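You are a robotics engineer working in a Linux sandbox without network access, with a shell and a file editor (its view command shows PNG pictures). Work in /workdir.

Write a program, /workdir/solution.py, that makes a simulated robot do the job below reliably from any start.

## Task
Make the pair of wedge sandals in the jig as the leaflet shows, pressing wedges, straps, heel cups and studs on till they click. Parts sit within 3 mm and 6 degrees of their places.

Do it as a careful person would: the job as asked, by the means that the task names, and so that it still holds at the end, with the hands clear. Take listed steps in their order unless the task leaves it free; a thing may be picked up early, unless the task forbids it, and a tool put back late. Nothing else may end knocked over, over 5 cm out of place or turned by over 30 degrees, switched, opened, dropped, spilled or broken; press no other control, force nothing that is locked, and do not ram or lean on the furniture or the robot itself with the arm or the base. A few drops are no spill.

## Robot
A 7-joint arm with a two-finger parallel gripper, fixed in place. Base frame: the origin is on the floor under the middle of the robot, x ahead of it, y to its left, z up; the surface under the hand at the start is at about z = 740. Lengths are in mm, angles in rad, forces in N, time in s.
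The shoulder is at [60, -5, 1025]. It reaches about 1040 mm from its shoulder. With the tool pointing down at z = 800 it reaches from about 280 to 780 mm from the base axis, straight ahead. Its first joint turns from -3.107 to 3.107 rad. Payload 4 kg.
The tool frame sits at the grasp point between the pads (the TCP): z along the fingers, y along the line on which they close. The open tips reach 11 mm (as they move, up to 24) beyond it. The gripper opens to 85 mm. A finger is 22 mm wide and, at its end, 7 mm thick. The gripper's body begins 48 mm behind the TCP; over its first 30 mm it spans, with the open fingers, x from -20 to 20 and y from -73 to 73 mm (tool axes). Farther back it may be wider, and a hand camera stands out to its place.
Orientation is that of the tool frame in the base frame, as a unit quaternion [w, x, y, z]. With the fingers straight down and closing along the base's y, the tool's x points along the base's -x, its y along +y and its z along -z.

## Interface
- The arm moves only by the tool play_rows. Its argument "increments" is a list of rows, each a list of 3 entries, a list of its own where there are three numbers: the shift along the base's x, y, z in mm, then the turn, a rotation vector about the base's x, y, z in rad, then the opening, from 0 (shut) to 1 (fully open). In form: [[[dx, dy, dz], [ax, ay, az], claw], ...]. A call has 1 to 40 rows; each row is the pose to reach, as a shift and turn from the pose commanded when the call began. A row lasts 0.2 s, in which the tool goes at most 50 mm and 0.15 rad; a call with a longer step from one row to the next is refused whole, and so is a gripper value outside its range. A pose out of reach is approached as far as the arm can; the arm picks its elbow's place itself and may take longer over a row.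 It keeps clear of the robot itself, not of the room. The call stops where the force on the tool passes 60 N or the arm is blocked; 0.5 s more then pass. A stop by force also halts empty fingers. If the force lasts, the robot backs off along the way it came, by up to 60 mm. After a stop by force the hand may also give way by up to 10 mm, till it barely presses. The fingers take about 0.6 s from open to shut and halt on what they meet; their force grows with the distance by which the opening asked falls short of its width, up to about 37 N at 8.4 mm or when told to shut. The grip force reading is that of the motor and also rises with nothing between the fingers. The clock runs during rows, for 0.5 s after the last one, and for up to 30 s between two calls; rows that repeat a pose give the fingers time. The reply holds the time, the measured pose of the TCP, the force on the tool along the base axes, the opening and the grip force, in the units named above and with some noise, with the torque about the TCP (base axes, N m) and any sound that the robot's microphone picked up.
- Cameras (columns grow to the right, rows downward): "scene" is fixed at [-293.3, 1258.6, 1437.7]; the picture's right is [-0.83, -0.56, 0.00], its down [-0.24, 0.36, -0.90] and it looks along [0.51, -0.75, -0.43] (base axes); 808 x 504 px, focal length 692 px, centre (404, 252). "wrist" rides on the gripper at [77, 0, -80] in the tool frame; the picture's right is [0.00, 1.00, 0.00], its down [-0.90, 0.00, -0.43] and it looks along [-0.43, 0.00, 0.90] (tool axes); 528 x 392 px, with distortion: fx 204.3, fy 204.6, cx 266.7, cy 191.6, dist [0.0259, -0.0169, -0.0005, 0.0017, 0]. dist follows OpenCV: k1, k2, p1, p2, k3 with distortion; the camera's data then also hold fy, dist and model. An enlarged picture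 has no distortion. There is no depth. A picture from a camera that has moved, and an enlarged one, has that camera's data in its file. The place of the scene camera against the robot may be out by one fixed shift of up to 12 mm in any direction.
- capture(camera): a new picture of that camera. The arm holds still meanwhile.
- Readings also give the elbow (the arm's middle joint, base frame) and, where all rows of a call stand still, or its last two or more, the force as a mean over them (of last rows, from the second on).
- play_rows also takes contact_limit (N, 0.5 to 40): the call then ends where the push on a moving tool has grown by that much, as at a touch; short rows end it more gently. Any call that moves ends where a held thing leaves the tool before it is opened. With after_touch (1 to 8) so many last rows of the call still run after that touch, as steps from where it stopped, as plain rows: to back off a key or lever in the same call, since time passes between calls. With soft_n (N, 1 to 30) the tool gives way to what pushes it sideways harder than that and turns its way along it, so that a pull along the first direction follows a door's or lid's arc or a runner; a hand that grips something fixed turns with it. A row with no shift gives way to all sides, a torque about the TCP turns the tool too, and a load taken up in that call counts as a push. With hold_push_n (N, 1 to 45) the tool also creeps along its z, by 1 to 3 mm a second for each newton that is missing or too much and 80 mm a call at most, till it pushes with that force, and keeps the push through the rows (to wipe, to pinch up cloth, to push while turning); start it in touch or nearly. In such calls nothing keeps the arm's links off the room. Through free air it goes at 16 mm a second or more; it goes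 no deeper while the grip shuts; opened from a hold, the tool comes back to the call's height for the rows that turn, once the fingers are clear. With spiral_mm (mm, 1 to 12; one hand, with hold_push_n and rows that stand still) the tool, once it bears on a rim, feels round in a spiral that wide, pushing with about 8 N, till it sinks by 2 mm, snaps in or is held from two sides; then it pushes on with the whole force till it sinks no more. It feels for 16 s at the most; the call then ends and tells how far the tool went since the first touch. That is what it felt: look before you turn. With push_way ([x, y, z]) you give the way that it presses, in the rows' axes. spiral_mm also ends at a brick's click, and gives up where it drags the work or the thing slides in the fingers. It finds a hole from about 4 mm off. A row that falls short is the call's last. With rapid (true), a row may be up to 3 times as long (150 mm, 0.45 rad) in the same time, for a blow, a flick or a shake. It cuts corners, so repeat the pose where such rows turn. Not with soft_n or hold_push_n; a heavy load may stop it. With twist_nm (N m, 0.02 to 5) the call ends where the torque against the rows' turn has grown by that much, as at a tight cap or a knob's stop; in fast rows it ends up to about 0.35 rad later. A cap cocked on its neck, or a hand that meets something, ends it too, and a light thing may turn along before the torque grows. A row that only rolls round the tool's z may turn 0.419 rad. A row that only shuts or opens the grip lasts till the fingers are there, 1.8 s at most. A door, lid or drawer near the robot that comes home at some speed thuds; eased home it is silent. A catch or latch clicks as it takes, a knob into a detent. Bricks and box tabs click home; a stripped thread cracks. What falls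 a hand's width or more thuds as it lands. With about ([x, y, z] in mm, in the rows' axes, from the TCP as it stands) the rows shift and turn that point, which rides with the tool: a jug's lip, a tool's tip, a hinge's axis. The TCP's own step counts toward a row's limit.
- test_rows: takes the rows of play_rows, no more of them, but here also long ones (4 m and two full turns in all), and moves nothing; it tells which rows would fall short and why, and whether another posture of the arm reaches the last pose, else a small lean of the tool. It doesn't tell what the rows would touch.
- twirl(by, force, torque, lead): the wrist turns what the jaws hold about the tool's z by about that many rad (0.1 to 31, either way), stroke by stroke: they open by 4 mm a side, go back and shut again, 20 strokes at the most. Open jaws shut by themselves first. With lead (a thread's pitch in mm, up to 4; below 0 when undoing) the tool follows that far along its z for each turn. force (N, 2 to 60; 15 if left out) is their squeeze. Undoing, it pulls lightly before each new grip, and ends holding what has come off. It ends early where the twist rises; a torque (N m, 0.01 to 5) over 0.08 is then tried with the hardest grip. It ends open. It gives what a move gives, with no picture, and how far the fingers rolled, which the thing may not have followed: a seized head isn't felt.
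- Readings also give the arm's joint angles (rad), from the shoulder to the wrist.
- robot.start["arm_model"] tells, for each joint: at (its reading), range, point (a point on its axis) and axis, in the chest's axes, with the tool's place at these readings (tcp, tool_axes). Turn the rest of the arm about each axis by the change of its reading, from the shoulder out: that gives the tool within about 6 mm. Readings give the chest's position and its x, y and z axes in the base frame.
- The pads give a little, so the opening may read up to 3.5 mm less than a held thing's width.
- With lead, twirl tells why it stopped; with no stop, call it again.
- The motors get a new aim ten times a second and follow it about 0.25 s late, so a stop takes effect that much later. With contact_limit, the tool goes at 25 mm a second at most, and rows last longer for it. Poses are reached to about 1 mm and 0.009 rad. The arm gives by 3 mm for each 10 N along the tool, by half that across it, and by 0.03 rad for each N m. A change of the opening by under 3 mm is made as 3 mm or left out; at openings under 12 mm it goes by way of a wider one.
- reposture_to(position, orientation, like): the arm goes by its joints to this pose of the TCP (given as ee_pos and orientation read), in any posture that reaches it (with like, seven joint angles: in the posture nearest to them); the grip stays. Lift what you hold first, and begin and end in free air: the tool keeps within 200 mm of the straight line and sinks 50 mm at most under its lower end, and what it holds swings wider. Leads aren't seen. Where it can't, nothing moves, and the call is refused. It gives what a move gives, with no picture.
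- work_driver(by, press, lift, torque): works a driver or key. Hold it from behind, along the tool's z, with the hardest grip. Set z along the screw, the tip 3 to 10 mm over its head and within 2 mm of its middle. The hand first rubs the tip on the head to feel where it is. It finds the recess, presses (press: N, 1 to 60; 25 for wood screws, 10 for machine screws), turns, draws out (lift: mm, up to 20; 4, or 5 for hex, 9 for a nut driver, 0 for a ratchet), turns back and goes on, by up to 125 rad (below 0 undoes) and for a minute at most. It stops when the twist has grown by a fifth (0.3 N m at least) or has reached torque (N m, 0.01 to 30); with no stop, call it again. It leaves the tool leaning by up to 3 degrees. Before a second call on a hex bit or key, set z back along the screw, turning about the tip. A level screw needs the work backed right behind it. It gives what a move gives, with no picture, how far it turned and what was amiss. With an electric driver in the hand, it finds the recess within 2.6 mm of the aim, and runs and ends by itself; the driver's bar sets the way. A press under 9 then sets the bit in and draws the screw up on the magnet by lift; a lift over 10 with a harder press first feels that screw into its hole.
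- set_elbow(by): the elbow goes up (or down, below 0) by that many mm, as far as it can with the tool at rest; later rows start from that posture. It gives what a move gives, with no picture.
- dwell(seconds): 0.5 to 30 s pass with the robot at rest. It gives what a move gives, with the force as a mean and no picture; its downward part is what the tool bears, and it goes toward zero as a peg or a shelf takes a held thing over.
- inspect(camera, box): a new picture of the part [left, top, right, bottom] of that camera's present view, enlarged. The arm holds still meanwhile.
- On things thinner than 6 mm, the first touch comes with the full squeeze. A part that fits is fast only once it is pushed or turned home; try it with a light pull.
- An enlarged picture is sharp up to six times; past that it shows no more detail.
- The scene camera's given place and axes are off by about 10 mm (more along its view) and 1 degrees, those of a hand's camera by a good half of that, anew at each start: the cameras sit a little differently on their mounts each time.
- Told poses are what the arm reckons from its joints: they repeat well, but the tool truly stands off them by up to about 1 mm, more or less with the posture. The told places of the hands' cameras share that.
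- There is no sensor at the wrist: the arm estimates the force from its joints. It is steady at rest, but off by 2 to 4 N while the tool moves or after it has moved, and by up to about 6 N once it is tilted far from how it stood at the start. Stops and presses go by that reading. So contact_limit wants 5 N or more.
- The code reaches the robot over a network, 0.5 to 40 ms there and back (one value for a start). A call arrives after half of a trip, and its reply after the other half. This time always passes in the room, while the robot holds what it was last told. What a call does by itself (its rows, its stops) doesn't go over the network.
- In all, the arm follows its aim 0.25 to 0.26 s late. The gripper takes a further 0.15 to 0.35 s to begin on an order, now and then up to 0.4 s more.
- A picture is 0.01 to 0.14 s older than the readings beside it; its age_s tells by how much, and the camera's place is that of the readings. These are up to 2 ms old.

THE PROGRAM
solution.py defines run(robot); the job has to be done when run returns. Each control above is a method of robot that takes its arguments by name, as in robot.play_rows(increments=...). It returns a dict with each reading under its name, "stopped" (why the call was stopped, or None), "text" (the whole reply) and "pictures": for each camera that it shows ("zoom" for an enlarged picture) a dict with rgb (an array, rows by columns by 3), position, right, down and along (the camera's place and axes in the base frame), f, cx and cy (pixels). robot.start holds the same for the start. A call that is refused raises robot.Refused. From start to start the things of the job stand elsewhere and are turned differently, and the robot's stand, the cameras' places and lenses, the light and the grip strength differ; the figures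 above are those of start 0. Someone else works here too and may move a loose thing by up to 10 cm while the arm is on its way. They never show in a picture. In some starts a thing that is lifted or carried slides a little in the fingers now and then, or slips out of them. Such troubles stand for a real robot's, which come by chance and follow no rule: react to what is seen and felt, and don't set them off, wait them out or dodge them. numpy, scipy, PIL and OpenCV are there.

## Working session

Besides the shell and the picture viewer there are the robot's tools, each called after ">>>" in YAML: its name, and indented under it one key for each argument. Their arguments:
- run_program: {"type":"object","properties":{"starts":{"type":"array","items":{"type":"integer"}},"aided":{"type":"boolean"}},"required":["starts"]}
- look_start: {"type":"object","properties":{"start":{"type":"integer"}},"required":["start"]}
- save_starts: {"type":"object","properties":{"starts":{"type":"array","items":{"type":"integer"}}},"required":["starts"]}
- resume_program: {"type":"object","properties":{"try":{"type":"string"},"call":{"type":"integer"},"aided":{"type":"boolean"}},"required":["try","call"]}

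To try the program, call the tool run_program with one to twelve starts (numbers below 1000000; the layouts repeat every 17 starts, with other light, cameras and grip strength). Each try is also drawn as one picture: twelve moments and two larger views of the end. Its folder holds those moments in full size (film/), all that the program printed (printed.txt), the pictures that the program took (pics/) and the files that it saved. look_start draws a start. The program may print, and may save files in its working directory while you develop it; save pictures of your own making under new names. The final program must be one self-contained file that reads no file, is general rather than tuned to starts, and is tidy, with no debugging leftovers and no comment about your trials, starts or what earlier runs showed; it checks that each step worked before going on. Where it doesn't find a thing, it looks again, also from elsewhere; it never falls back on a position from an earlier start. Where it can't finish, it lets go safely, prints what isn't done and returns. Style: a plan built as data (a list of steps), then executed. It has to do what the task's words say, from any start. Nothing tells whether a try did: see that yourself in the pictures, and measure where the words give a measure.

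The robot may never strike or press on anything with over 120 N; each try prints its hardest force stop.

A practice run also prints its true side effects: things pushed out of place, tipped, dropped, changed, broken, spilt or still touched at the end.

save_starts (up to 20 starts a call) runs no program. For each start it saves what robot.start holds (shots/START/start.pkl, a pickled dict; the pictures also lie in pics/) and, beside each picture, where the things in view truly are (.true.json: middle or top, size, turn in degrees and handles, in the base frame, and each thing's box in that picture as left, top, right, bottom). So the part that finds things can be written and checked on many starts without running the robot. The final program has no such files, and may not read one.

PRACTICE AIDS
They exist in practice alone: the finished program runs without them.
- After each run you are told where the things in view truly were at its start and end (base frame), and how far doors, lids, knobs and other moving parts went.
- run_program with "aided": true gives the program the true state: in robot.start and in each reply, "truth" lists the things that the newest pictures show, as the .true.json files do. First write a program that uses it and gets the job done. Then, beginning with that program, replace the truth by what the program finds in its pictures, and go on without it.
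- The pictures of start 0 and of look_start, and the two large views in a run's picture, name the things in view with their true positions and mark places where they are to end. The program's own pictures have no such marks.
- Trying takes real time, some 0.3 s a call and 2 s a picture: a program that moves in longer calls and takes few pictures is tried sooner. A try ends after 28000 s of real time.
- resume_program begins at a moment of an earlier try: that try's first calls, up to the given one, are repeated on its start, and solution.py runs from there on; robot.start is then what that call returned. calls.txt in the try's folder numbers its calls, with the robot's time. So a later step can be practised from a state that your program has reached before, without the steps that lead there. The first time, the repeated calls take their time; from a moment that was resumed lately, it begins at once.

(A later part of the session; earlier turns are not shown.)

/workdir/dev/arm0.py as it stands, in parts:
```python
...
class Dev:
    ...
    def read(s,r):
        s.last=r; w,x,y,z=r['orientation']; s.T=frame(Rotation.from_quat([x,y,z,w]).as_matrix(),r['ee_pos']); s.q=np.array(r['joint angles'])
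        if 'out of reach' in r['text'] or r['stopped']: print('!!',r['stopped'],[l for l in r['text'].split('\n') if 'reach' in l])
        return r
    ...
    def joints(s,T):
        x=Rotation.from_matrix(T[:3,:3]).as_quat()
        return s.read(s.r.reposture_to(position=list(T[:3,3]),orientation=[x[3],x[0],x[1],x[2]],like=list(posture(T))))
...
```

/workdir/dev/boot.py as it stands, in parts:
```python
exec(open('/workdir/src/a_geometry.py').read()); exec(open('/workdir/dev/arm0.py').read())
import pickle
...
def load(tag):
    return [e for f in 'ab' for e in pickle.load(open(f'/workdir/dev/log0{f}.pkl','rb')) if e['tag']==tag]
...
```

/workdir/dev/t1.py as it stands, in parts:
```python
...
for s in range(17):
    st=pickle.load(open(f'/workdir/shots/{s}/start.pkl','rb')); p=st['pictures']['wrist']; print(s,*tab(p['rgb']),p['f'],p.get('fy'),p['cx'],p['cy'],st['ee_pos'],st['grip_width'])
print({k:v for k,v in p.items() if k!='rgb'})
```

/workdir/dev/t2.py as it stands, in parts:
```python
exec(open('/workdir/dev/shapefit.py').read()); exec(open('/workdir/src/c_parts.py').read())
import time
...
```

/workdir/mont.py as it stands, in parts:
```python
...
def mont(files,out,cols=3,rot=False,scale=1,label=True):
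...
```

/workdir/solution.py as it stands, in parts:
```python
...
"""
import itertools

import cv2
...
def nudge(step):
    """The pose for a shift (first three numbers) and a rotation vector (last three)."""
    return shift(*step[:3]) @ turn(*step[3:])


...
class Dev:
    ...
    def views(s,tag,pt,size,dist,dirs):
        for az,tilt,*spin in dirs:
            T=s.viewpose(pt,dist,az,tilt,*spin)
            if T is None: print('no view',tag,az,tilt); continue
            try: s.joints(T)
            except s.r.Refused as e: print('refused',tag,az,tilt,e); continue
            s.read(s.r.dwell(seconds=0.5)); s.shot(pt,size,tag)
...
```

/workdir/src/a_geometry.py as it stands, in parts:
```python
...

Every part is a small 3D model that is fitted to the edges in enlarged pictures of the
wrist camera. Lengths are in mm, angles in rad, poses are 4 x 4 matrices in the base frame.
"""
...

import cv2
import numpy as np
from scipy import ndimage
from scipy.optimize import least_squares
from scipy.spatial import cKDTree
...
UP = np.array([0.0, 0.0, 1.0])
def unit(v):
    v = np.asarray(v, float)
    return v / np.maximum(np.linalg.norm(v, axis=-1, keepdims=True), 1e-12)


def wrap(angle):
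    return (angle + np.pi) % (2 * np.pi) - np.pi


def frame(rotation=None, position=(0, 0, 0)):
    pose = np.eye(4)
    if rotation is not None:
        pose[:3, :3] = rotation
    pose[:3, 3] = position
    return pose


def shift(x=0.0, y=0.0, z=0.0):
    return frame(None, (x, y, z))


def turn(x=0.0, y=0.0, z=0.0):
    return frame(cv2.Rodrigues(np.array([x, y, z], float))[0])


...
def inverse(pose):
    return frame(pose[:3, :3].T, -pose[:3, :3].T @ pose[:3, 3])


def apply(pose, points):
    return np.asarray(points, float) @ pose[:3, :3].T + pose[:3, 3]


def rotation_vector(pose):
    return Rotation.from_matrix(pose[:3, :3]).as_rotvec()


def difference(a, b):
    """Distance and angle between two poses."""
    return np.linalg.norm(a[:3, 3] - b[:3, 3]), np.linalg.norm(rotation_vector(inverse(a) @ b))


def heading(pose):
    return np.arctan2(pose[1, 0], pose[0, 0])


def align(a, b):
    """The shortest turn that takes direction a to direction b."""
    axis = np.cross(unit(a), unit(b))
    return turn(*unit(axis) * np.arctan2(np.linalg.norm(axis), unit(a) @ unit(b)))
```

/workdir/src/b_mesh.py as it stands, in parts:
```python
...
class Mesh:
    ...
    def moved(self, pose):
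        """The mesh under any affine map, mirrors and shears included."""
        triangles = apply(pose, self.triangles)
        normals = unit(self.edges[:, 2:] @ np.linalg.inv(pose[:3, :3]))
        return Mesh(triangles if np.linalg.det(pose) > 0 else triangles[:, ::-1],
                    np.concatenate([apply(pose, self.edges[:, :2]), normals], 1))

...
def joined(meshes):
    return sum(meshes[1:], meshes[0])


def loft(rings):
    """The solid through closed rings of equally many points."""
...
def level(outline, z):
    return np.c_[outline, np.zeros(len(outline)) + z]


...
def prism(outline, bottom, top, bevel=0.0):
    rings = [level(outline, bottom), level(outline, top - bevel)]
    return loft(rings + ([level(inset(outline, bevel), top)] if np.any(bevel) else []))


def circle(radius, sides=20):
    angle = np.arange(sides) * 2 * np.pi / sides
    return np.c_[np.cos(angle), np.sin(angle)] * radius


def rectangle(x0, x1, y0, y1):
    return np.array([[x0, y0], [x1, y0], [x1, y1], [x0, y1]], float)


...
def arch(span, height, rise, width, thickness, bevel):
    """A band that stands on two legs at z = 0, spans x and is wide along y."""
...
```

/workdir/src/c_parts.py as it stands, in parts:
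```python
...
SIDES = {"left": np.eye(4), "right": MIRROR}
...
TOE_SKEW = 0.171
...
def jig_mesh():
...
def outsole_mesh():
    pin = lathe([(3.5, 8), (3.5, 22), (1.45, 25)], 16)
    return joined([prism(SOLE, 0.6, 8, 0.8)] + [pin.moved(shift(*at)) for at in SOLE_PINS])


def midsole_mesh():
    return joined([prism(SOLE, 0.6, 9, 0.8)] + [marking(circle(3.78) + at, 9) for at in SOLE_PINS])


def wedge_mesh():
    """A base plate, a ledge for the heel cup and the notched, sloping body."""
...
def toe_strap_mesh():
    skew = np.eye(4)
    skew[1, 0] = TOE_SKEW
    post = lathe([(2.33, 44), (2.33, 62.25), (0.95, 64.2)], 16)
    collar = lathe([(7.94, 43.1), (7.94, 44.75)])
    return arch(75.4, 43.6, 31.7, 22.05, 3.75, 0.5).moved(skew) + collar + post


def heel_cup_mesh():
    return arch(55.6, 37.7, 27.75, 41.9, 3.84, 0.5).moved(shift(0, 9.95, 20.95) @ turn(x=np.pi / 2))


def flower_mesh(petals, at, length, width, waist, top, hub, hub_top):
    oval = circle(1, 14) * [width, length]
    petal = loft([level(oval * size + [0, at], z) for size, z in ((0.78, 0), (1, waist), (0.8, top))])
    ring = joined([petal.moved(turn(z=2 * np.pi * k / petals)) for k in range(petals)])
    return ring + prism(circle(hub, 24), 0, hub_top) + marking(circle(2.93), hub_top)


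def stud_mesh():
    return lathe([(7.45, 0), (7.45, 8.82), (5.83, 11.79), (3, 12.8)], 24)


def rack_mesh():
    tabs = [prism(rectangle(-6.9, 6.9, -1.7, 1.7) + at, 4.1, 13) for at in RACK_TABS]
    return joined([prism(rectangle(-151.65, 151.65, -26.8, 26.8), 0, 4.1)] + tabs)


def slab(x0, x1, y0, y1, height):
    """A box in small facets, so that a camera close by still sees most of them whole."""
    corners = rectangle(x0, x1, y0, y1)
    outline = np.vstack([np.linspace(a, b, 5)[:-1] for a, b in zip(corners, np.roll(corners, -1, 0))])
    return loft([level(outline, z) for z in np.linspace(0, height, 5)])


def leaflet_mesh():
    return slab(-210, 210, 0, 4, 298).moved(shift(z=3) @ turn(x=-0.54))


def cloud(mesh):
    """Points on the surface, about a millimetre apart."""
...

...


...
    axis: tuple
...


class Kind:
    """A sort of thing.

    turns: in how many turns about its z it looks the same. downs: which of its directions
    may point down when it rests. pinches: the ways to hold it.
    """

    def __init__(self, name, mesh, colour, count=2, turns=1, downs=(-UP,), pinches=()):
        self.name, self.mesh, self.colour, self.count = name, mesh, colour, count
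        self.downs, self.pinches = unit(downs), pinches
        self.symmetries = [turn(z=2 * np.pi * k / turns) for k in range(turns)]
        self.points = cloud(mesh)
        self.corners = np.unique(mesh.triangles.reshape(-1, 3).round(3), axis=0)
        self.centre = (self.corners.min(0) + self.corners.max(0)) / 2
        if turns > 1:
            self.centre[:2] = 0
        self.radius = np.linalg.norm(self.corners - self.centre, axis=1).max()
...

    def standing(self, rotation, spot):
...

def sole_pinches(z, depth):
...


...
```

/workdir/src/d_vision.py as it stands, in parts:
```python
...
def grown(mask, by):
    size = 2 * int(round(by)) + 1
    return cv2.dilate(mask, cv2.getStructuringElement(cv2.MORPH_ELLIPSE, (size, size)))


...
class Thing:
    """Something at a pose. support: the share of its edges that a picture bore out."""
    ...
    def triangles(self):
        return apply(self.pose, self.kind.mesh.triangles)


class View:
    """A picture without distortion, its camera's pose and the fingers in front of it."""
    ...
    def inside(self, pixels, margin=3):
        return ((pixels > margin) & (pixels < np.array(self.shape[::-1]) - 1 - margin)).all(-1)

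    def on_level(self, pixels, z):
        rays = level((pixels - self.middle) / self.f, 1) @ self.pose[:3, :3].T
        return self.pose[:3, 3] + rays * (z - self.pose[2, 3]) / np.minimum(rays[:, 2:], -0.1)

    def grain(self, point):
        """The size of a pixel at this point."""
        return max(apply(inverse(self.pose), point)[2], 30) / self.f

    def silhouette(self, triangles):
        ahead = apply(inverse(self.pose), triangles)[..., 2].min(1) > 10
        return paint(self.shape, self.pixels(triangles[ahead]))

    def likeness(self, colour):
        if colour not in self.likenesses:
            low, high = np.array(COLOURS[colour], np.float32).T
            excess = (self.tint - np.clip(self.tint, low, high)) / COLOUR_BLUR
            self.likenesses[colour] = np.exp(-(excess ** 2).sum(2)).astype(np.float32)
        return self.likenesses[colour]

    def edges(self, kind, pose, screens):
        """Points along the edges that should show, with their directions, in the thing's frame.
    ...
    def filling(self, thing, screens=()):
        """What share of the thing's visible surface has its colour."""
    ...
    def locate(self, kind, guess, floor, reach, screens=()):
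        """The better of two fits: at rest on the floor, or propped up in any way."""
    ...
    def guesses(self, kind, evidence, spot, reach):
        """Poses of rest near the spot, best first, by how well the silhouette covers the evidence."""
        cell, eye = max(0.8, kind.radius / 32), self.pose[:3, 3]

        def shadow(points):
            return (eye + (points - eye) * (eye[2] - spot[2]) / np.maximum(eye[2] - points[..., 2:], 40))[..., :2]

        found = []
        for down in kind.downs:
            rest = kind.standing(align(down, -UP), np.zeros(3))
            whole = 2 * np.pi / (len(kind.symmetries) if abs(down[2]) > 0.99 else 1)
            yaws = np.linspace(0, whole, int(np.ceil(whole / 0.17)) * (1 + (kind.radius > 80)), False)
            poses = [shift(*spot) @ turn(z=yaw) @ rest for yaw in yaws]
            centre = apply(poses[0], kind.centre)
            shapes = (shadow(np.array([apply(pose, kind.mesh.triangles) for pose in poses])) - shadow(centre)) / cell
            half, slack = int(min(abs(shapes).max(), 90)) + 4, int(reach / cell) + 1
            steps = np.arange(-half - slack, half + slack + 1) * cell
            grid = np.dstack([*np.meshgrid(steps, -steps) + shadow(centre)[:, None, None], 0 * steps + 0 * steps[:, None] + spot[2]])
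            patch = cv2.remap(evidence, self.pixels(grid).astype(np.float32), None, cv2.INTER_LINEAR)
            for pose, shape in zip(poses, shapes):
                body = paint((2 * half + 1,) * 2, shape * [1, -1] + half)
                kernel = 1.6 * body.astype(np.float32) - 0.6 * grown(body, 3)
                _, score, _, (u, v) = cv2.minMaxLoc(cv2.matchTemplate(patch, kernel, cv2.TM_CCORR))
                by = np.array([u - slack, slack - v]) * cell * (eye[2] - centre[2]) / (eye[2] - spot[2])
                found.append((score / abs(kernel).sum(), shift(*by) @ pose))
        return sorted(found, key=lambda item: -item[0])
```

```bash
cd /workdir; python3 - <<'E'
import re
s=open('src/c_parts.py').read()
s=s.replace('''    turns: in how many turns about its z it looks the same. downs: which of its directions
    may point down when it rests. pinches: the ways to hold it. seat: its pose in the left
    sandal's frame. press: whether it has to click.
''','''    turns: in how many turns about its z it looks the same. downs: which of its directions
    may point down when it rests. pinches: the ways to hold it.
''')
s=s.replace('''        self.radius = np.linalg.norm(self.corners - self.centre, axis=1).max()
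''','''        self.radius = np.linalg.norm(self.corners - self.centre, axis=1).max()
        self.area = min(4 * len(thinned(apply(align(down, -UP), self.points)[:, :2], 2))
                        for down in self.downs)
''')
s=s.replace('''class Kind:''','''def thinned(points, spacing):
    cells = np.floor(points / spacing) @ 4096.0 ** np.arange(points.shape[1])
    return points[np.unique(cells, return_index=True)[1]]


class Pinch(NamedTuple):
    """The pads close along `axis` on what lies within `reach` of `point`, `depth` from their tips."""
    point: tuple
    axis: tuple
    reach: float
    depth: float
    price: float = 0.0
    to_seat: bool = True


class Kind:''')
s+='''

def sole_pinches(z, depth, side):
    places = (-20, 0), (-34, 1), (-8, 1.5), (-52, 2), (-70, 4), (62, 5)
    return [Pinch((0, y, z), (1, 0, 0), 50, depth, price) for y, price in places]


def wall_pinches(span, height, rise, skew=0.0):
    """Pinches on the wall of an arch, all along it."""
    a, b, angle = span / 2 - 2, rise - 2, np.linspace(0, np.pi, 13)
    spots = [(a * np.cos(t), height - rise + b * np.sin(t), b * np.cos(t), a * np.sin(t)) for t in angle]
    spots += [(x, z, x, 0) for x in (a, -a) for z in np.arange(8, height - rise - 4, 14)]
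    return [Pinch((x, skew * x, z), (dx, 0, dz), 9, 4, 2.5, False) for x, z, dx, dz in spots]


def strap(name, mesh, colour, span, height, rise, grips, skew=0.0):
    pinches = [Pinch((0, 0, z), (1, 0, 0), 50, 4, price) for z, price in grips]
    pinches += wall_pinches(span, height, rise, skew)
    return Kind(name, mesh, colour, 2 - bool(skew), 2, (-UP, (skew, -1, 0)), pinches)


def flower(name, colour, petals, *shape):
    angles = np.arange(2 * petals) * np.pi / (2 * petals)
    pinches = [Pinch((0, 0, shape[3]), (np.cos(a), np.sin(a), 0), 30, 2.6, 1.5 * (k % 2 == petals % 2), k % 2 != petals % 2)
               for k, a in enumerate(angles + np.pi / 2)]
    return Kind(name, flower_mesh(petals, *shape), colour, 2, petals, pinches=pinches)


def heel_cup():
    upright = shift(0, 9.95, 34) @ turn(x=np.pi / 2)
    walls = [p._replace(point=apply(upright, p.point), axis=upright[:3, :3] @ p.axis, depth=12)
             for p in wall_pinches(55.6, 37.7, 27.75)]
    across = [Pinch((0, 2, 26), (1, 0, 0), 50, 8), Pinch((0, 2, 34), (1, 0, 0), 50, 5, 1)]
    return Kind("heel cup", heel_cup_mesh(), "brown", pinches=across + walls)


def catalogue():
    kinds = [
        Kind("jig", jig_mesh(), "wood", 1),
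        Kind("leaflet", leaflet_mesh(), "pale", 1),
        Kind("box", slab(-159, 159, -97, 97, 110), "pale", 1, 2),
        strap("narrow strap", arch(59.7, 58.7, 31.87, 18.07, 3.86, 0.5), "pale", 59.7, 58.7, 31.87, ((23, 0), (13, 1))),
        strap("instep strap", arch(53.15, 79.7, 31.87, 19.96, 3.8, 0.5), "brown", 53.15, 79.7, 31.87, ((38, 0), (24, 1), (10, 2))),
        heel_cup(),
        flower("large flower", "pink", 7, 14.69, 8.31, 6.93, 3.25, 5.8, 9.63, 6.79),
        flower("small flower", "pale", 6, 9.94, 5.63, 4.71, 2.56, 5.12, 6.53, 6.12),
        Kind("stud", stud_mesh(), "brass", 2, 12,
             pinches=[Pinch((0, 0, 6), (*axis, 0), 20, 3.5) for axis in circle(1, 12)[:6]]),
    ]
    for side, mirror in SIDES.items():
        kinds += [
            Kind(f"{side} rack", rack_mesh().moved(mirror), "wood", 1),
            Kind(f"{side} outsole", outsole_mesh().moved(mirror), "black", 1, pinches=sole_pinches(5, 3.5, side)),
            Kind(f"{side} midsole", midsole_mesh().moved(mirror), "pale", 1, pinches=sole_pinches(5, 3.5, side)),
            Kind(f"{side} wedge", wedge_mesh().moved(mirror), "wood", 1, pinches=sole_pinches(12, 8, side)),
            strap(f"{side} toe strap", toe_strap_mesh().moved(mirror), "red", 75.4, 43.6, 31.7, ((15.7, 0), (9, 1)),
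                  TOE_SKEW * mirror[0, 0]),
        ]
    return {kind.name: kind for kind in kinds}


KINDS = catalogue()
'''
s=s.replace('def sole_pinches(z, depth, side)','def sole_pinches(z, depth)').replace(', 3.5, side)',', 3.5)').replace('(12, 8, side)','(12, 8)')
open('src/c_parts.py','w').write(s)
s=open('src/a_geometry.py').read().replace('import itertools\n','from typing import NamedTuple\n').replace('from scipy import ndimage\nfrom scipy.spatial import cKDTree\nfrom scipy.spatial.transform import Rotation','from scipy import ndimage\nfrom scipy.optimize import least_squares\nfrom scipy.spatial.transform import Rotation, Slerp')
open('src/a_geometry.py','w').write(s)
E
cat > src/e_scene.py <<'E'

# --------------------------------------------------------------------------------- scene

TABLE = 740.0
SURE, LIKELY, FILLED = 0.7, 0.5, 0.6


class Terrain:
    """The height of everything on the table, widened by several margins."""

    MARGINS = 1, 4, 8, 22

    def __init__(self, things, floor):
        points = np.vstack([[[0, 0, floor]]] + [apply(t.pose, t.kind.points) for t in things])
        self.floor, self.origin = floor, points[:, :2].min(0) - 30
        cells = np.round(points[:, :2] - self.origin).astype(int)
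        heights = np.full(cells.max(0) + 30, floor, np.float32)
        np.maximum.at(heights, tuple(cells.T), points[:, 2].astype(np.float32))
        self.heights = {}
        for margin, by in zip(self.MARGINS, np.diff(self.MARGINS, prepend=0)):
            square = np.ones((2 * by + 1,) * 2, np.uint8)
            heights = self.heights[margin] = grown(heights, by) if 1 < by < 5 else cv2.dilate(heights, square)

    def clearance(self, points, margin):
        """How far the points are above the terrain, at the least, along their last but one axis."""
        heights = self.heights[margin]
        cells = np.clip((points[..., :2] - self.origin + 0.5).astype(int), 0, np.array(heights.shape) - 1)
        return (points[..., 2] - heights[cells[..., 0], cells[..., 1]]).min(-1)


class Scene:
    """What is known to be on the table: loose things, and the jig with what sits in it."""

    def __init__(self):
        self.loose, self.built, self.floor = [], [], TABLE

    def terrain(self, without=None):
        return Terrain([t for t in self.loose + self.built if t is not without], self.floor)

    def find(self, kind):
        return [t for t in self.loose if t.kind is kind]

    def screens(self, view, kind, pose, without=None):
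        """The triangles of the things that may stand before something at this pose."""
        eye, centre = view.pose[:3, 3], apply(pose, kind.centre)
        sight = unit(centre - eye)
        return [t.triangles for t in self.loose + self.built if t is not without
                and np.linalg.norm(np.cross(t.centre - eye, sight)) < t.kind.radius + kind.radius]

    def check(self, view, kind, guess, reach, without=None):
        """Fits a guess to the view. The support is nil where the colour is not there."""
        screens = self.screens(view, kind, guess, without)
        thing = view.locate(kind, guess, self.floor, reach, screens)
        if view.filling(thing, screens) < FILLED:
            thing.support = 0.0
        return thing

    def update(self, view, kinds):
        """Follows the known things in the view, drops those that are gone and adds new ones."""
        doubted = []
        for thing in list(self.loose):
            if view.inside(view.pixels(apply(thing.pose, thing.kind.corners))).mean() < 0.5:
                continue
            again = self.check(view, thing.kind, thing.pose, 3, thing)
            if again.seen < max(0.5, thing.seen - 0.3):
                continue
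            if again.support >= LIKELY:
                thing.pose, thing.support, thing.seen = again.pose, again.support, again.seen
            if again.support < SURE and thing.kind.pinches:
                self.loose.remove(thing)
                doubted += [thing] if again.support else []
        found = self.discover(view, kinds)
        for thing in doubted:
            rivals = [t for t in found if overlap(t, thing)]
            if all(t.support < thing.support for t in rivals):
                self.loose = [t for t in self.loose if t not in rivals] + [thing]

    def discover(self, view, kinds):
        """Explains patches of colour that no known thing covers, the largest kinds first."""
        table = cv2.erode((view.likeness("table") > 0.7).astype(np.uint8), np.ones((5, 5)))
        on_table = np.zeros_like(table)
        if table.any():
            cv2.fillConvexPoly(on_table, cv2.convexHull(cv2.findNonZero(table)), 1)
        masks, found = {t: grown(view.silhouette(t.triangles), 2) > 0 for t in self.loose + self.built}, []
        kinds = sorted(kinds, key=lambda kind: -kind.area)
        for colour, large in dict.fromkeys((k.colour, k.radius > 140) for k in kinds):
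            failed = np.zeros(view.shape, bool)
            while True:
                known = [mask for t, mask in masks.items() if colour == "wood" or not is_board(t.kind)]
                free = view.open & ~np.any([np.zeros(view.shape, bool)] + known, 0)
                wanted = [k for k in kinds if (k.colour, k.radius > 140) == (colour, large)
                          and (k.pinches or not any(t.kind is k for t in masks))]
                patch = largest_patch(free & ~failed & (view.likeness(colour) > 0.5) & (on_table > 0))
                pixels = np.argwhere(patch)[:, ::-1]
                area = len(pixels) and len(pixels) * view.grain(view.on_level(pixels, self.floor).mean(0)) ** 2
                wanted = [k for k in wanted if area > 0.35 * k.area]
                if not wanted:
                    break
                evidence = (2 * view.likeness(colour) - 1) * free
                thing = self.explain(view, wanted, pixels, evidence)
                if thing:
                    self.loose.append(thing)
                    found.append(thing)
                    masks[thing] = grown(view.silhouette(thing.triangles), 2) > 0
                if not thing or not (masks[thing] & patch).any():
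                    failed |= patch
        return found

    def explain(self, view, kinds, pixels, evidence):
        """The thing that fits best to a patch of colour, if any fits."""
        guesses = []
        for kind in kinds:
            ground = view.on_level(pixels, self.floor + min(kind.radius / 4, 12))[:, :2]
            spot, extent = [*(ground.min(0) + ground.max(0)) / 2, self.floor], np.ptp(ground, axis=0).max()
            ranked = view.guesses(kind, evidence, spot, max(0.5 * kind.radius, (extent - kind.radius) / 2))
            centre = apply(ranked[0][1], kind.centre)[:2]
            if np.linalg.norm(centre - spot[:2]) > 15:
                ranked = view.guesses(kind, evidence, [*centre, self.floor], 0.4 * kind.radius)
            distinct = []
            for score, pose in ranked:
                if len(distinct) < 4 and all(mismatch(kind, pose, other) > 0.25 * kind.radius for _, _, other in distinct):
                    distinct.append((score, kind, pose))
            guesses += distinct
        best = max(score for score, _, _ in guesses)
        things = [self.check(view, kind, pose, 3 + kind.radius / 20) for score, kind, pose in guesses
                  if score > max(0.25, best - 0.3)]
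        things = [t for t in things if t.support > LIKELY and t.seen > (0.55 if t.kind.pinches else 0.3)
                  and not any(overlap(t, other) for other in self.loose + self.built)]
        return max(things, key=lambda t: t.support, default=None)


def is_board(kind):
    return kind.colour == "wood" and not kind.pinches


def largest_patch(mask):
    count, labels, stats, _ = cv2.connectedComponentsWithStats(mask.astype(np.uint8))
    return mask & (labels == 1 + np.argmax(stats[1:, 4])) if count > 1 else mask


def mismatch(kind, a, b):
    """How far the points of a thing lie apart in two poses, at most, its symmetry aside."""
    corners = kind.corners[::5]
    return min(np.linalg.norm(apply(a @ s, corners) - apply(b, corners), axis=1).max() for s in kind.symmetries)


def overlap(a, b):
    """Whether two things claim the same room."""
    if np.linalg.norm(a.centre - b.centre) > a.kind.radius + b.kind.radius:
        return False
    small, large = sorted((a, b), key=lambda t: t.kind.radius)
    tree = cKDTree(apply(large.pose, large.kind.points[::1 + len(large.kind.points) // 8000]))
    points = apply(small.pose, small.kind.points[::1 + len(small.kind.points) // 300])
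    return np.isfinite(tree.query(points, distance_upper_bound=2.5)[0]).mean() > (0.6 if is_board(large.kind) else 0.3)
E
sed -i 's/^from scipy.optimize import least_squares/from scipy.optimize import least_squares\nfrom scipy.spatial import cKDTree/' src/a_geometry.py
cat > src/f_arm.py <<'E'

# ----------------------------------------------------------------------------------- arm

DOWN = turn(x=np.pi)
SHOULDER = np.array([60.0, 0.0, 1025.0])
UPPER_ARM, FOREARM, HAND = 420.8, 314.3, 309.5
WIDEST = 85.0
ROW_LENGTH, ROW_TURN, ROWS_A_CALL = 47.0, 0.14, 21
FINGER = loft([level(rectangle(-x, x, inner, outer), -back) for back, x, inner, outer in (
    (0, 11, 0, 7), (12, 11, 0, 8), (37, 11, 0, 19), (39, 20, 1, 25), (52, 20, 1, 31), (66, 20, 0, 31))])
BODY = joined([prism(rectangle(-20, 20, -62, 62), -110, -52), prism(circle(47), -360, -72),
               prism(rectangle(45, 95, -20, 20), -100, -62), prism(rectangle(-57, -35, -25, 25), -110, -66)])
FINGER_POINTS = np.vstack([FINGER.edges[:, 0], thinned(cloud(FINGER), 7),
                           thinned(cloud(prism(rectangle(-11, 11, 0, 7), -9, 0)), 3)])
BODY_POINTS = np.vstack([BODY.edges[:, 0], thinned(cloud(BODY), 18)])


class Trouble(Exception):
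    """Something did not go as planned; the step has to be taken up anew."""


def fingertip(width):
    """How far the fingertips reach beyond the TCP."""
    return np.sqrt(57.15 ** 2 - (np.clip(width, 0, WIDEST) / 2 - 5) ** 2) - 32.6


def fingers(points, width):
    """Points of one finger, given from the middle of its tip's inner edge, for both fingers."""
    one = points + np.stack([0 * width, width / 2, fingertip(width)], -1)[..., None, :]
    return np.concatenate([one, one * [-1, -1, 1]], -2)


def posture(tool):
    """The joint angles for tool poses, with the elbow straight up."""
    wrist = tool[..., :3, 3] - HAND * tool[..., :3, 2] - SHOULDER
    span = np.linalg.norm(wrist, axis=-1)
    bend = np.clip((span ** 2 - UPPER_ARM ** 2 - FOREARM ** 2) / (2 * UPPER_ARM * FOREARM), -1, 1)
    q1, q4 = np.arctan2(wrist[..., 1], wrist[..., 0]), np.arccos(bend)
    q2 = np.arccos(wrist[..., 2] / span) - np.arctan2(FOREARM * np.sin(q4), UPPER_ARM + FOREARM * bend)
    m = Rotation.from_euler("ZY", np.stack([q1, q2 + q4], -1)).inv().as_matrix() @ tool[..., :3, :3]
    q5, q6 = -np.arctan2(m[..., 1, 2], m[..., 0, 2]), np.arccos(np.clip(m[..., 2, 2], -1, 1))
    return np.stack([q1, q2, 0 * q1, q4, q5, q6, np.arctan2(m[..., 2, 1], m[..., 2, 0])], -1)


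def tool_pose(q):
    upper = shift(*SHOULDER) @ turn(z=q[0]) @ turn(y=q[1]) @ shift(z=UPPER_ARM)
    lower = upper @ turn(y=q[3]) @ shift(z=FOREARM)
    return lower @ turn(z=-q[4]) @ turn(y=q[5]) @ turn(z=np.pi - q[6]) @ shift(z=HAND)


def reachable(tool):
    """Whether the arm gets there well within its joints' ranges and with its wrist bent."""
    q = posture(tool)
    return ((q > [-2.6, -1, -1, 0.25, -1.9, 0.22, -2.7]) & (q < [2.6, 2.1, 1, 2.47, 1.9, 1.92, 2.7])).all(-1)


def in_rows(path, length=ROW_LENGTH):
    """Poses along a path, after its first, that are one row apart."""
    apart = [max(distance / length, angle / ROW_TURN, 1e-6) for distance, angle in map(difference, path, path[1:])]
    run, path = np.cumsum([0] + apart), np.array(path)
    at = np.linspace(0, run[-1], int(np.ceil(run[-1])) + 1)[1:]
    turns = Slerp(run, Rotation.from_matrix(path[:, :3, :3]))(at).as_matrix()
    places = np.transpose([np.interp(at, run, path[:, k, 3]) for k in range(3)])
    return list(map(frame, turns, places))


class Arm:
    """Moves the arm and works its camera. load: the thing held, with its pose in the tool's frame."""

    def __init__(self, robot):
        self.robot, self.opening, self.load = robot, WIDEST, None
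        self.read(robot.start)
        self.lens = picture = robot.start["pictures"]["wrist"]
        axes = Rotation.from_matrix(np.transpose([picture[k] for k in ("right", "down", "along")]))
        self.mount = inverse(self.tool) @ frame(axes.as_matrix(), picture["position"])
        tint = (np.log(cv2.blur(picture["rgb"], (5, 5)) + 6.0) @ TINTS).reshape(-1, 3)
        tint = tint[tint[:, 2] > np.median(tint[:, 2]) - 0.3]
        self.blue = np.median(tint[tint[:, 0] < np.percentile(tint[:, 0], 20)], 0)

    def read(self, reply):
        self.tool = frame(Rotation.from_quat(np.roll(reply["orientation"], -1)).as_matrix(), reply["ee_pos"])
        self.joints, self.width = np.array(reply["joint angles"]), reply["grip_width"]
        self.force = np.array(reply["force"])
        return reply

    def play(self, poses, **options):
        """Plays the poses as rows, in as many calls as it takes. Tells the last reply."""
        base = self.tool
        for first in range(0, len(poses), ROWS_A_CALL):
            batch = poses[first:first + ROWS_A_CALL]
            rows = [[(pose[:3, 3] - base[:3, 3]).tolist(), rotation_vector(pose @ inverse(base)).tolist(),
                     float(self.opening / WIDEST)] for pose in batch]
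            reply, base = self.read(self.robot.play_rows(increments=rows, **options)), batch[-1]
            if reply["stopped"]:
                break
        return reply

    def line(self, goal, length=ROW_LENGTH, **options):
        return self.play(in_rows([self.tool, goal], length), **options)

    def grip(self, opening):
        self.opening = np.clip(opening, 0, WIDEST)
        return self.play([self.tool])

    def unwind(self, goal):
        """Goes to a pose in free air by the joints, to take up the usual posture there."""
        quaternion = np.roll(Rotation.from_matrix(goal[:3, :3]).as_quat(), 1)
        self.read(self.robot.reposture_to(position=goal[:3, 3].tolist(), orientation=quaternion.tolist(),
                                          like=posture(goal).tolist()))

    def travel(self, goal, terrain):
        """Rises clear of the terrain, swings over as the joints would, and comes down on the goal."""
        start, end = posture(self.tool), posture(goal)
        roll = self.joints[6] + self.joints[4] - start[4]
        start[6] = roll + wrap(start[6] - roll)
        path = [tool_pose(q) for q in np.linspace(start, end, 3 + int(abs(end - start).max() / 0.04))]
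        points = np.vstack([BODY_POINTS, fingers(FINGER_POINTS, self.width), fingers(FINGER_POINTS, self.opening)]
                           + ([apply(self.load.pose, thinned(self.load.kind.points, 8))] if self.load else []))
        swept = np.array([apply(pose, points) for pose in path])
        lift = np.maximum(15 - terrain.clearance(swept, 22), terrain.floor + 55 - swept[..., 2].min(1)).clip(0)
        lift = ndimage.maximum_filter1d(lift, 5)
        lift = np.minimum(np.maximum.accumulate(lift), np.maximum.accumulate(lift[::-1])[::-1])
        path = [shift(z=up) @ pose for up, pose in zip(lift, path)]
        rise = in_rows([self.tool, path[0]]) + path[:1] if lift[0] > 3 else []
        fall = path[-1:] + in_rows([path[-1], goal]) if lift[-1] > 3 else []
        across = in_rows((path if rise else [self.tool] + path[1:])[:None if fall else -1] + ([] if fall else [goal]))
        reply = self.play(rise + across + fall + [goal])
        if reply["stopped"]:
            raise Trouble(reply["stopped"])
        distance, angle = difference(self.tool, goal)
        if distance > 5 or angle > 0.05:
            raise Trouble("the arm fell short")

    def view(self, points=None):
        """An enlarged picture that just holds the points, or all that the camera sees."""
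        camera, size = self.tool @ self.mount, np.array(self.lens["rgb"].shape[1::-1])
        low, high = np.zeros(2), size
        if points is not None:
            local = apply(inverse(camera), points)
            pixels = local[:, :2] / np.maximum(local[:, 2:], 10) * self.lens["f"] + [self.lens["cx"], self.lens["cy"]]
            pixels = np.clip(pixels, 0, size)
            extent = size * max((np.ptp(pixels, axis=0) / size).max(), 1 / 6)
            low = np.clip((pixels.min(0) + pixels.max(0) - extent) / 2, 0, size - extent)
            high = low + extent
        reply = self.robot.inspect(camera="wrist", box=[int(round(v)) for v in (*low, *high)])
        hand = fingers(FINGER.triangles.reshape(-1, 3), self.width).reshape(-1, 3, 3)
        view = View(reply["pictures"]["zoom"], camera, apply(self.tool, np.vstack([hand, PALM.triangles])), self.blue)
        self.blue = view.blue
        return view
E
sed -i 's/^BODY = joined(\[prism(rectangle(-20, 20, -62, 62), -110, -52), prism/PALM = prism(rectangle(-20, 20, -62, 62), -85, -52)\nBODY = joined([PALM, prism/' src/f_arm.py
cat > dev/lib.py <<'E'
import glob,sys,pickle,json,time
for _f in sorted(glob.glob('/workdir/src/*.py')): exec(compile(open(_f).read(),_f,'exec'))
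sys.path.insert(0,'/workdir'); from mont import mont
np.set_printoptions(precision=2,suppress=True,linewidth=170)
def draw(view,rgb,things,scale=1.0,label=True):
    im=cv2.resize(np.ascontiguousarray(rgb[...,::-1]),None,fx=scale,fy=scale,interpolation=cv2.INTER_CUBIC)
    for t in things:
        if not view.inside(view.pixels(apply(t.pose,t.kind.corners))).any(): continue
        P=view.edges(t.kind,t.pose,[])[0]
        for u in view.pixels(apply(t.pose,P)): cv2.circle(im,tuple(((u+.5)*scale*8-4).astype(int)),5,(0,255,0),-1,cv2.LINE_AA,3)
        u=view.pixels(t.centre)*scale
        if label and abs(u).max()<3000: cv2.putText(im,''.join(w[:3] for w in t.kind.name.split())+f' {t.support:.2f}',(int(u[0])-30,int(u[1])),0,0.4,(0,255,255),1,cv2.LINE_AA)
    return im
def describe(t):
    return f"{t.kind.name:16s} c={t.centre.round(1)} yaw={np.degrees(heading(t.pose)):.1f} tilt={np.degrees(np.arccos(np.clip(t.pose[2,2],-1,1))):.1f} sup={t.support:.2f} seen={t.seen:.2f}"
E
cat > dev/t3.py <<'E'
import time; t0=time.time()
exec(open('/workdir/dev/lib.py').read()); print('import',time.time()-t0,len(FINGER_POINTS),len(BODY_POINTS),{k:(len(v.points),v.area,round(v.radius)) for k,v in KINDS.items()})
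class R: pass
ims=[]
for s in range(17):
    r=R(); r.start=st=pickle.load(open(f'/workdir/shots/{s}/start.pkl','rb')); p=st['pictures']['wrist']
    K=np.array([[p['f'],0,p['cx']-.5],[0,p['fy'],p['cy']-.5],[0,0,1]]); K2=K.copy(); K2[1,1]=p['f']
    z=dict(p,rgb=cv2.undistort(p['rgb'],K,p['dist'],None,K2)); r.inspect=lambda **k:dict(pictures=dict(zoom=z))
    a=Arm(r); t0=time.time(); v=a.view(); sc=Scene(); sc.discover(v,[KINDS['jig']]); print(s,a.blue,round(time.time()-t0,2),*map(describe,sc.loose))
    im=draw(v,z['rgb'],sc.loose); im[~v.open]=im[~v.open]//2+[0,0,90]; ims.append(im)
mont(ims[:12],'/workdir/tmp/a.png',4,scale=.75)
E
python3 dev/t3.py
```

```text
import 2.179584264755249 303 604 {'jig': (103839, 64212, 177), 'leaflet': (106040, 66792, 257), 'box': (104656, 60800, 194), 'narrow strap': (7888, 924, 43), 'instep strap': (10388, 1120, 49), 'heel cup': (11507, 632, 39), 'large flower': (5913, 1548, 23), 'small flower': (3153, 672, 15), 'stud': (1290, 240, 10), 'left rack': (42120, 17024, 154), 'left outsole': (34327, 14476, 117), 'left midsole': (33649, 14464, 117), 'left wedge': (83197, 14444, 118), 'left toe strap': (9394, 1232, 52), 'right rack': (42120, 17016, 154), 'right outsole': (34327, 14476, 117), 'right midsole': (33649, 14472, 117), 'right wedge': (83197, 14456, 118), 'right toe strap': (9394, 1236, 52)}Traceback (most recent call last):
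  File "/workdir/dev/t3.py", line 9, in <module>
    a=Arm(r); t0=time.time(); v=a.view(); sc=Scene(); sc.discover(v,[KINDS['jig']]); print(s,a.blue,round(time.time()-t0,2),*map(describe,sc.loose))
                                                      ~~~~~~~~~~~^^^^^^^^^^^^^^^^^^
  File "/workdir/src/e_scene.py", line 100, in discover
    thing = self.explain(view, wanted, pixels, evidence)
  File "/workdir/src/e_scene.py", line 115, in explain
    ranked = view.guesses(kind, evidence, spot, max(0.5 * kind.radius, (extent - kind.radius) / 2))
  File "/workdir/src/d_vision.py", line 226, in guesses
    _, score, _, (u, v) = cv2.minMaxLoc(cv2.matchTemplate(patch, kernel, cv2.TM_CCORR))
                                        ~~~~~~~~~~~~~~~~~^^^^^^^^^^^^^^^^^^^^^^^^^^^^^
cv2.error: OpenCV(4.12.0) /io/opencv/modules/imgproc/src/templmatch.cpp:1168: error: (-215:Assertion failed) (depth == CV_8U || depth == CV_32F) && type == _templ.type() && _img.dims() <= 2 in function 'matchTemplate'
```

```bash
cd /workdir; sed -i 's/kernel = 1.6 \* body.astype(np.float32) - 0.6 \* grown(body, 3)/kernel = (1.6 * body - 0.6 * grown(body, 3)).astype(np.float32)/' src/d_vision.py; python3 dev/t3.py | tail -17
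```

```text
0 [-0.3   0.04  4.78] 0.35 jig              c=[455.5  47.2 748.9] yaw=-90.0 tilt=0.2 sup=0.58 seen=1.00
1 [-0.24  0.02  4.71] 0.23 jig              c=[457.2  99.4 748.7] yaw=-89.5 tilt=0.1 sup=0.86 seen=1.00
2 [-0.19  0.01  4.71] 0.25 jig              c=[405.1   5.1 749.1] yaw=-89.7 tilt=0.1 sup=0.87 seen=1.00
3 [-0.12 -0.01  4.53] 0.22
4 [-0.18  0.03  4.65] 0.22 jig              c=[461.8  46.5 749. ] yaw=-90.2 tilt=0.1 sup=0.64 seen=1.00
5 [-0.21 -0.01  4.71] 0.22
6 [-0.24 -0.    4.81] 0.32 jig              c=[322.4 393.7 748.5] yaw=-45.1 tilt=0.1 sup=0.82 seen=0.78
7 [-0.18  0.01  4.74] 0.22 jig              c=[459.4  95.7 748.9] yaw=-89.9 tilt=0.1 sup=0.88 seen=1.00
8 [-0.24  0.    4.71] 0.3 jig              c=[457.  105.4 748.6] yaw=-90.2 tilt=0.1 sup=0.79 seen=0.72
9 [-0.27  0.02  4.72] 0.23
10 [-0.28  0.04  4.48] 0.24
11 [-0.39  0.02  4.74] 0.24
12 [-0.31  0.    4.84] 0.23 jig              c=[459.9   3.1 748.4] yaw=-90.3 tilt=0.2 sup=0.74 seen=0.83
13 [-0.23  0.02  4.91] 0.35 jig              c=[369.7 286.7 748.3] yaw=-45.6 tilt=0.1 sup=0.60 seen=0.84
14 [-0.2   0.02  4.79] 0.24 jig              c=[406.5  52.2 748.7] yaw=-89.7 tilt=0.2 sup=0.82 seen=0.86
15 [-0.29  0.03  4.87] 0.22 jig              c=[416.6  46.6 748.8] yaw=-90.2 tilt=0.2 sup=0.69 seen=0.97
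16 [-0.31 -0.01  4.9 ] 0.22 jig              c=[405.7 155.  748.7] yaw=-90.3 tilt=0.1 sup=0.66 seen=0.79
```

View /workdir/tmp/a.png

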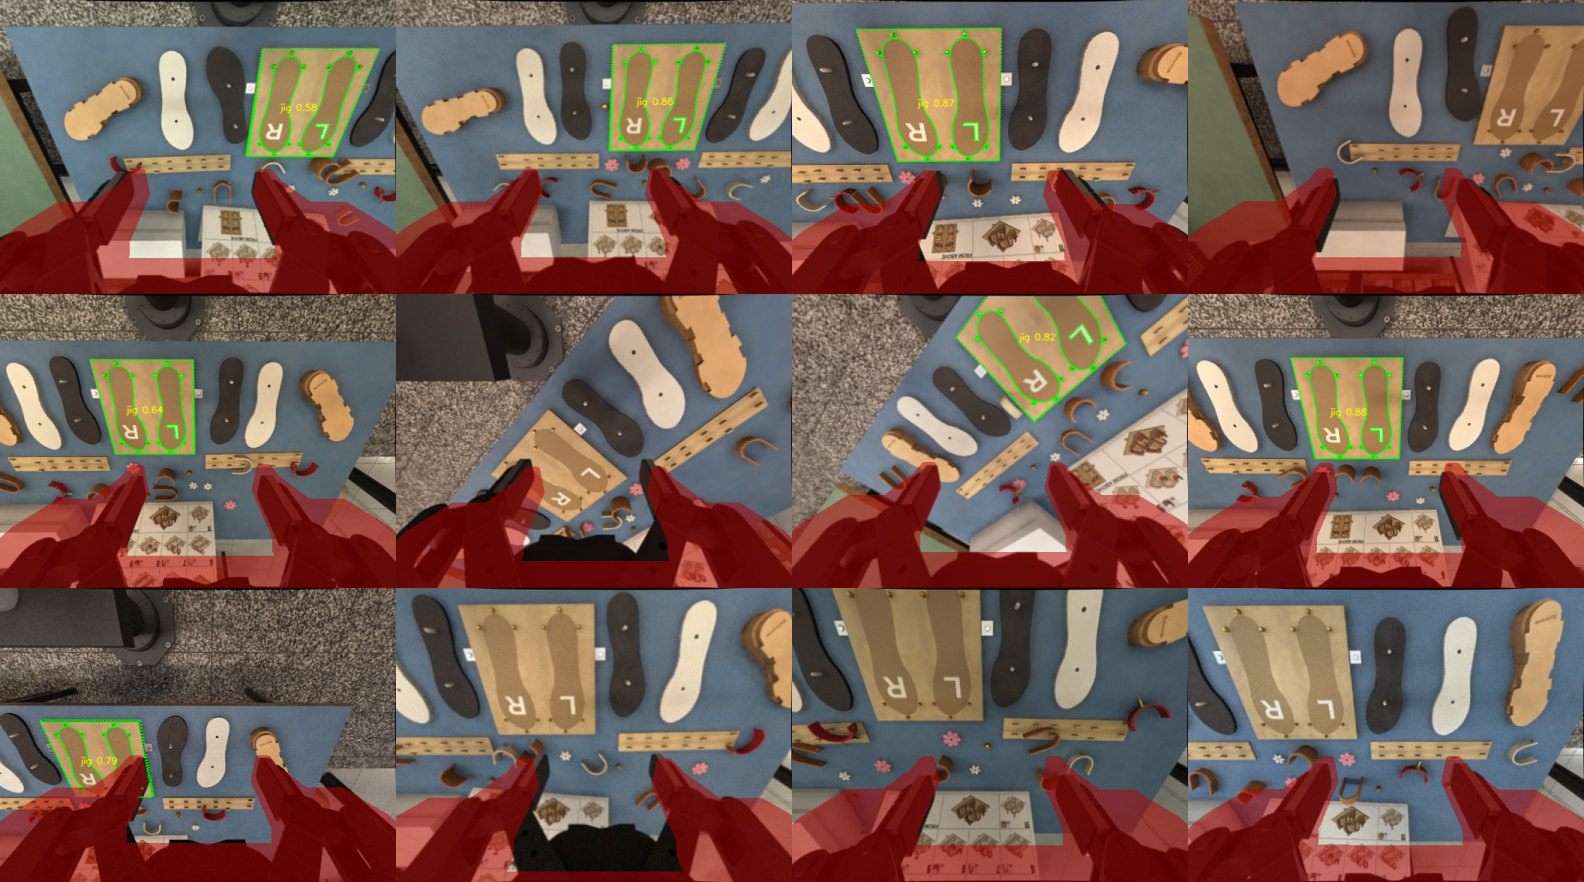

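```bash
cd /workdir; python3 - <<'E'
s=open('src/e_scene.py').read()
old=s[s.index("            distinct = []\n"):s.index("        best = max(score for")]
s=s.replace(old,"            guesses += [(score, kind, pose) for score, pose in distinct(kind, ranked)]\n")
s=s.replace('''def overlap(a, b):''','''def distinct(kind, ranked):
    """The best four of the ranked guesses that differ clearly."""
    chosen = []
    for score, pose in ranked:
        if len(chosen) < 4 and all(mismatch(kind, pose, other) > 0.25 * kind.radius for _, other in chosen):
            chosen.append((score, pose))
    return chosen


def overlap(a, b):''')
open('src/e_scene.py','w').write(s)
s=open('src/f_arm.py').read()
s=s.replace('''    def view(self, points=None):''','''    def viewpoint(self, target, distance, lean=0.0, lean_to=0.0, spin=0.0):
        """The tool pose that has the target amid the camera's clear field.

        lean_to, where the fingers lean to, and spin, where the camera is, count from straight outward.
        """
        rotation = turn(z=azimuth(target) + lean_to) @ turn(y=-lean) @ turn(z=spin - lean_to) @ DOWN
        return shift(*target - apply(rotation, self.mount[:3, 3] + distance * CLEAR_FIELD)) @ rotation

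    def view(self, points=None):''')
s=s.replace('''def posture(tool):''','''def azimuth(point):
    return np.arctan2(point[1] - SHOULDER[1], point[0] - SHOULDER[0])


def posture(tool):''')
s=s.replace('WIDEST = 85.0\n','WIDEST = 85.0\nCLEAR_FIELD = unit([-0.14, 0, 1])\n')
open('src/f_arm.py','w').write(s)
E
cat > src/h_job.py <<'E'

# ----------------------------------------------------------------------------------- job

CALIBRATION_VIEWS = (0.5, np.pi / 2, 1.7), (0.45, np.pi, 0.2), (0.15, 0, -0.2), (0.5, -np.pi / 2, -1.7)
SURVEY = [(x, 0) for x in range(650, -651, -260)] + [(x, 290) for x in range(-650, 651, 260)]


def calibrated(sightings, mount):
    """The camera's mount and the jig's pose that agree best with all sightings of the jig."""
    def errors(x):
        jig, parts = sightings[0][1].pose @ nudge(x[6:]), [x[:6] / np.repeat([20, 0.05], 3)]
        for tool, seen in sightings:
            pose = tool @ mount @ nudge(x[:6]) @ inverse(tool @ mount) @ seen.pose
            error = np.r_[pose[:3, 3] - jig[:3, 3], rotation_vector(pose @ inverse(jig))]
            spread = np.linalg.inv(seen.information) + np.diag(np.repeat([0.35, 0.0015], 3) ** 2)
            parts.append(np.linalg.solve(np.linalg.cholesky(spread), error))
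        return np.concatenate(parts)

    best = least_squares(errors, np.zeros(12), x_scale=np.tile(np.repeat([1, 0.003], 3), 2))
    return mount @ nudge(best.x[:6]), sightings[0][1].pose @ nudge(best.x[6:]), abs(best.fun).max()


class Job:
    def __init__(self, robot):
        self.arm, self.scene, self.jig = Arm(robot), Scene(), None

    def find_jig(self):
        """Looks from where the arm is, then all round, till the jig is seen."""
        kind, arm = KINDS["jig"], self.arm
        for bearing in (None, 0.0, 0.7, -0.7, 1.4, -1.4):
            if bearing is not None:
                arm.unwind(arm.viewpoint(apply(turn(z=bearing), [450, 0, TABLE]), 440))
            view = arm.view()
            evidence = (2 * view.likeness("wood") - 1) * view.open
            guesses = distinct(kind, view.guesses(kind, evidence, [*arm.tool[:2, 3], TABLE], 450))
            jig = max((view.fit(kind, view.fit(kind, pose, FREE, 25).pose, FREE, 6) for _, pose in guesses),
                      key=lambda thing: thing.support)
            if jig.support > SURE and jig.seen > 0.4:
                return jig
        raise Trouble("the jig is not to be seen")

    def calibrate(self):
        """Finds the jig's pose and the camera's true place on the hand from several views."""
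        arm, jig, sightings = self.arm, self.find_jig(), []
        for lean, lean_to, spin in CALIBRATION_VIEWS[::-1 if arm.joints[6] > 0 else 1]:
            poses = [arm.viewpoint(jig.centre, 330, lean * part, lean_to, spin) for part in (1, 0.7, 0.4, 0)]
            pose = next((pose for pose in poses if reachable(pose)), poses[-1])
            if sightings:
                arm.travel(pose, self.scene.terrain())
            else:
                arm.unwind(pose)
            view = arm.view(apply(jig.pose, jig.kind.corners))
            seen = view.fit(jig.kind, jig.pose, 3 * FREE, 35)
            seen = view.fit(jig.kind, view.fit(jig.kind, seen.pose, 3 * FREE, 12).pose, FREE, 3)
            if seen.support > LIKELY:
                sightings.append((arm.tool, seen))
        if len(sightings) < 3:
            raise Trouble("the camera could not be calibrated")
        arm.mount, pose, _ = calibrated(sightings, arm.mount)
        self.jig = Thing(jig.kind, pose)
        self.scene.built, self.scene.floor = [self.jig], pose[2, 3] - JIG_THICKNESS

    def look_at(self, target, distance=400, spin=None, lean_to=0.0):
        """Takes in what lies round a point of the table, from as steeply above as the arm can."""
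        arm, terrain = self.arm, self.scene.terrain()
        if spin is None:
            spin = wrap(heading(self.jig.pose) + np.pi / 2 - azimuth(target))
        for lean in np.arange(0.1, 0.9, 0.1):
            pose = arm.viewpoint(target, distance, lean, lean_to, spin)
            if reachable(pose) and terrain.clearance(apply(pose, BODY_POINTS), 22) > 20:
                arm.travel(pose, terrain)
                field = level(rectangle(-0.6, 0.34, -0.6, 0.6), 1) * distance
                view = arm.view(apply(pose @ shift(*arm.mount[:3, 3]), field))
                self.scene.update(view, [kind for kind in KINDS.values() if kind is not self.jig.kind])
                return view

    def survey(self):
        for x, y in SURVEY:
            self.look_at(apply(self.jig.pose, [x, y, -JIG_THICKNESS]))
E
cat > dev/debug.py <<'E'

# ---- DEBUG
import pickle, time as _time
np.set_printoptions(precision=2, suppress=True, linewidth=170)
LOG = []
def describe(t):
    return f"{t.kind.name:16s} c={t.centre.round(1)} yaw={np.degrees(heading(t.pose)):.1f} tilt={np.degrees(np.arccos(np.clip(t.pose[2,2],-1,1))):.1f} sup={t.support:.2f} seen={t.seen:.2f}"
class Spy:
    def __init__(s, robot):
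        s.robot, s.start, s.Refused, s.n, s.t = robot, robot.start, robot.Refused, 0, 0.
    def __getattr__(s, name):
        def call(**kw):
            r = getattr(s.robot, name)(**kw); s.n += 1; s.last = r; s.t = r.get('time', s.t)
            if name != 'inspect':
                extra = {k: v for k, v in r.items() if k not in ('stopped','text','time','ee_pos','orientation','force','moment','grip_width','grip_force','joint angles','elbow','chest position','chest axes','pictures','truth')}
                opts = {k: v for k, v in kw.items() if k not in ('increments','position','orientation','like')}
                print(f"   #{s.n} {s.t:.1f}s {name}[{len(kw.get('increments',[]))}] {opts or ''} p={r['ee_pos']} F={r['force']} w={r['grip_width']} q={np.round(r['joint angles'],2)} {r['stopped'] or ''} {extra or ''}")
            return r
        return call
_view = Arm.view
def view_logged(self, points=None):
    v = _view(self, points); r = self.robot.last
    LOG.append(dict(n=self.robot.n, pic=r['pictures']['zoom'], tool=self.tool, mount=self.mount, width=self.width, fingers=v.fingers, blue=v.blue, truth=r.get('truth'), q=self.joints))
    return v
Arm.view = view_logged
_cal = calibrated
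def calibrated(sightings, mount):
    m, j, e = _cal(sightings, mount); d = inverse(mount) @ m
    print('CAL', [round(s.support, 2) for _, s in sightings], d[:3, 3], rotation_vector(d) * 1e3, 'jig', j[:3, 3], rotation_vector(j) * 57.3, 'worst', round(e, 1))
    return m, j, e
E
cat > dev/run_survey.py <<'E'
def run(robot):
    job = Job(Spy(robot)); a = job.arm
    try:
        job.calibrate()
        def upd(view, kinds):
            LOG[-1]['tag'] = 'survey'
            if apply(inverse(job.jig.pose), a.tool[:3, 3])[1] > 60 and abs(apply(inverse(job.jig.pose), a.tool[:3, 3])[0]) < 420:
                a.view(); LOG[-1]['tag'] = 'wide'
        job.scene.update = upd
        job.survey()
    finally:
        pickle.dump(dict(log=LOG, jig=job.jig and job.jig.pose, floor=job.scene.floor, mount=a.mount), open('log.pkl', 'wb'))
E
cat > build.sh <<'E'
#!/bin/bash
# build.sh [extra files]: concatenates src/*.py and the extras into solution.py
cd /workdir; for f in src/*.py "$@"; do cat $f; echo; done | python3 -c "
import sys,re
print(re.sub(r'\n{4,}','\n\n\n',sys.stdin.read()).rstrip())" > solution.py; python3 -m py_compile solution.py && wc -l solution.py; rm -rf __pycache__
E
chmod +x build.sh; ./build.sh dev/debug.py dev/run_survey.py
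```

```text
1106 solution.py
```

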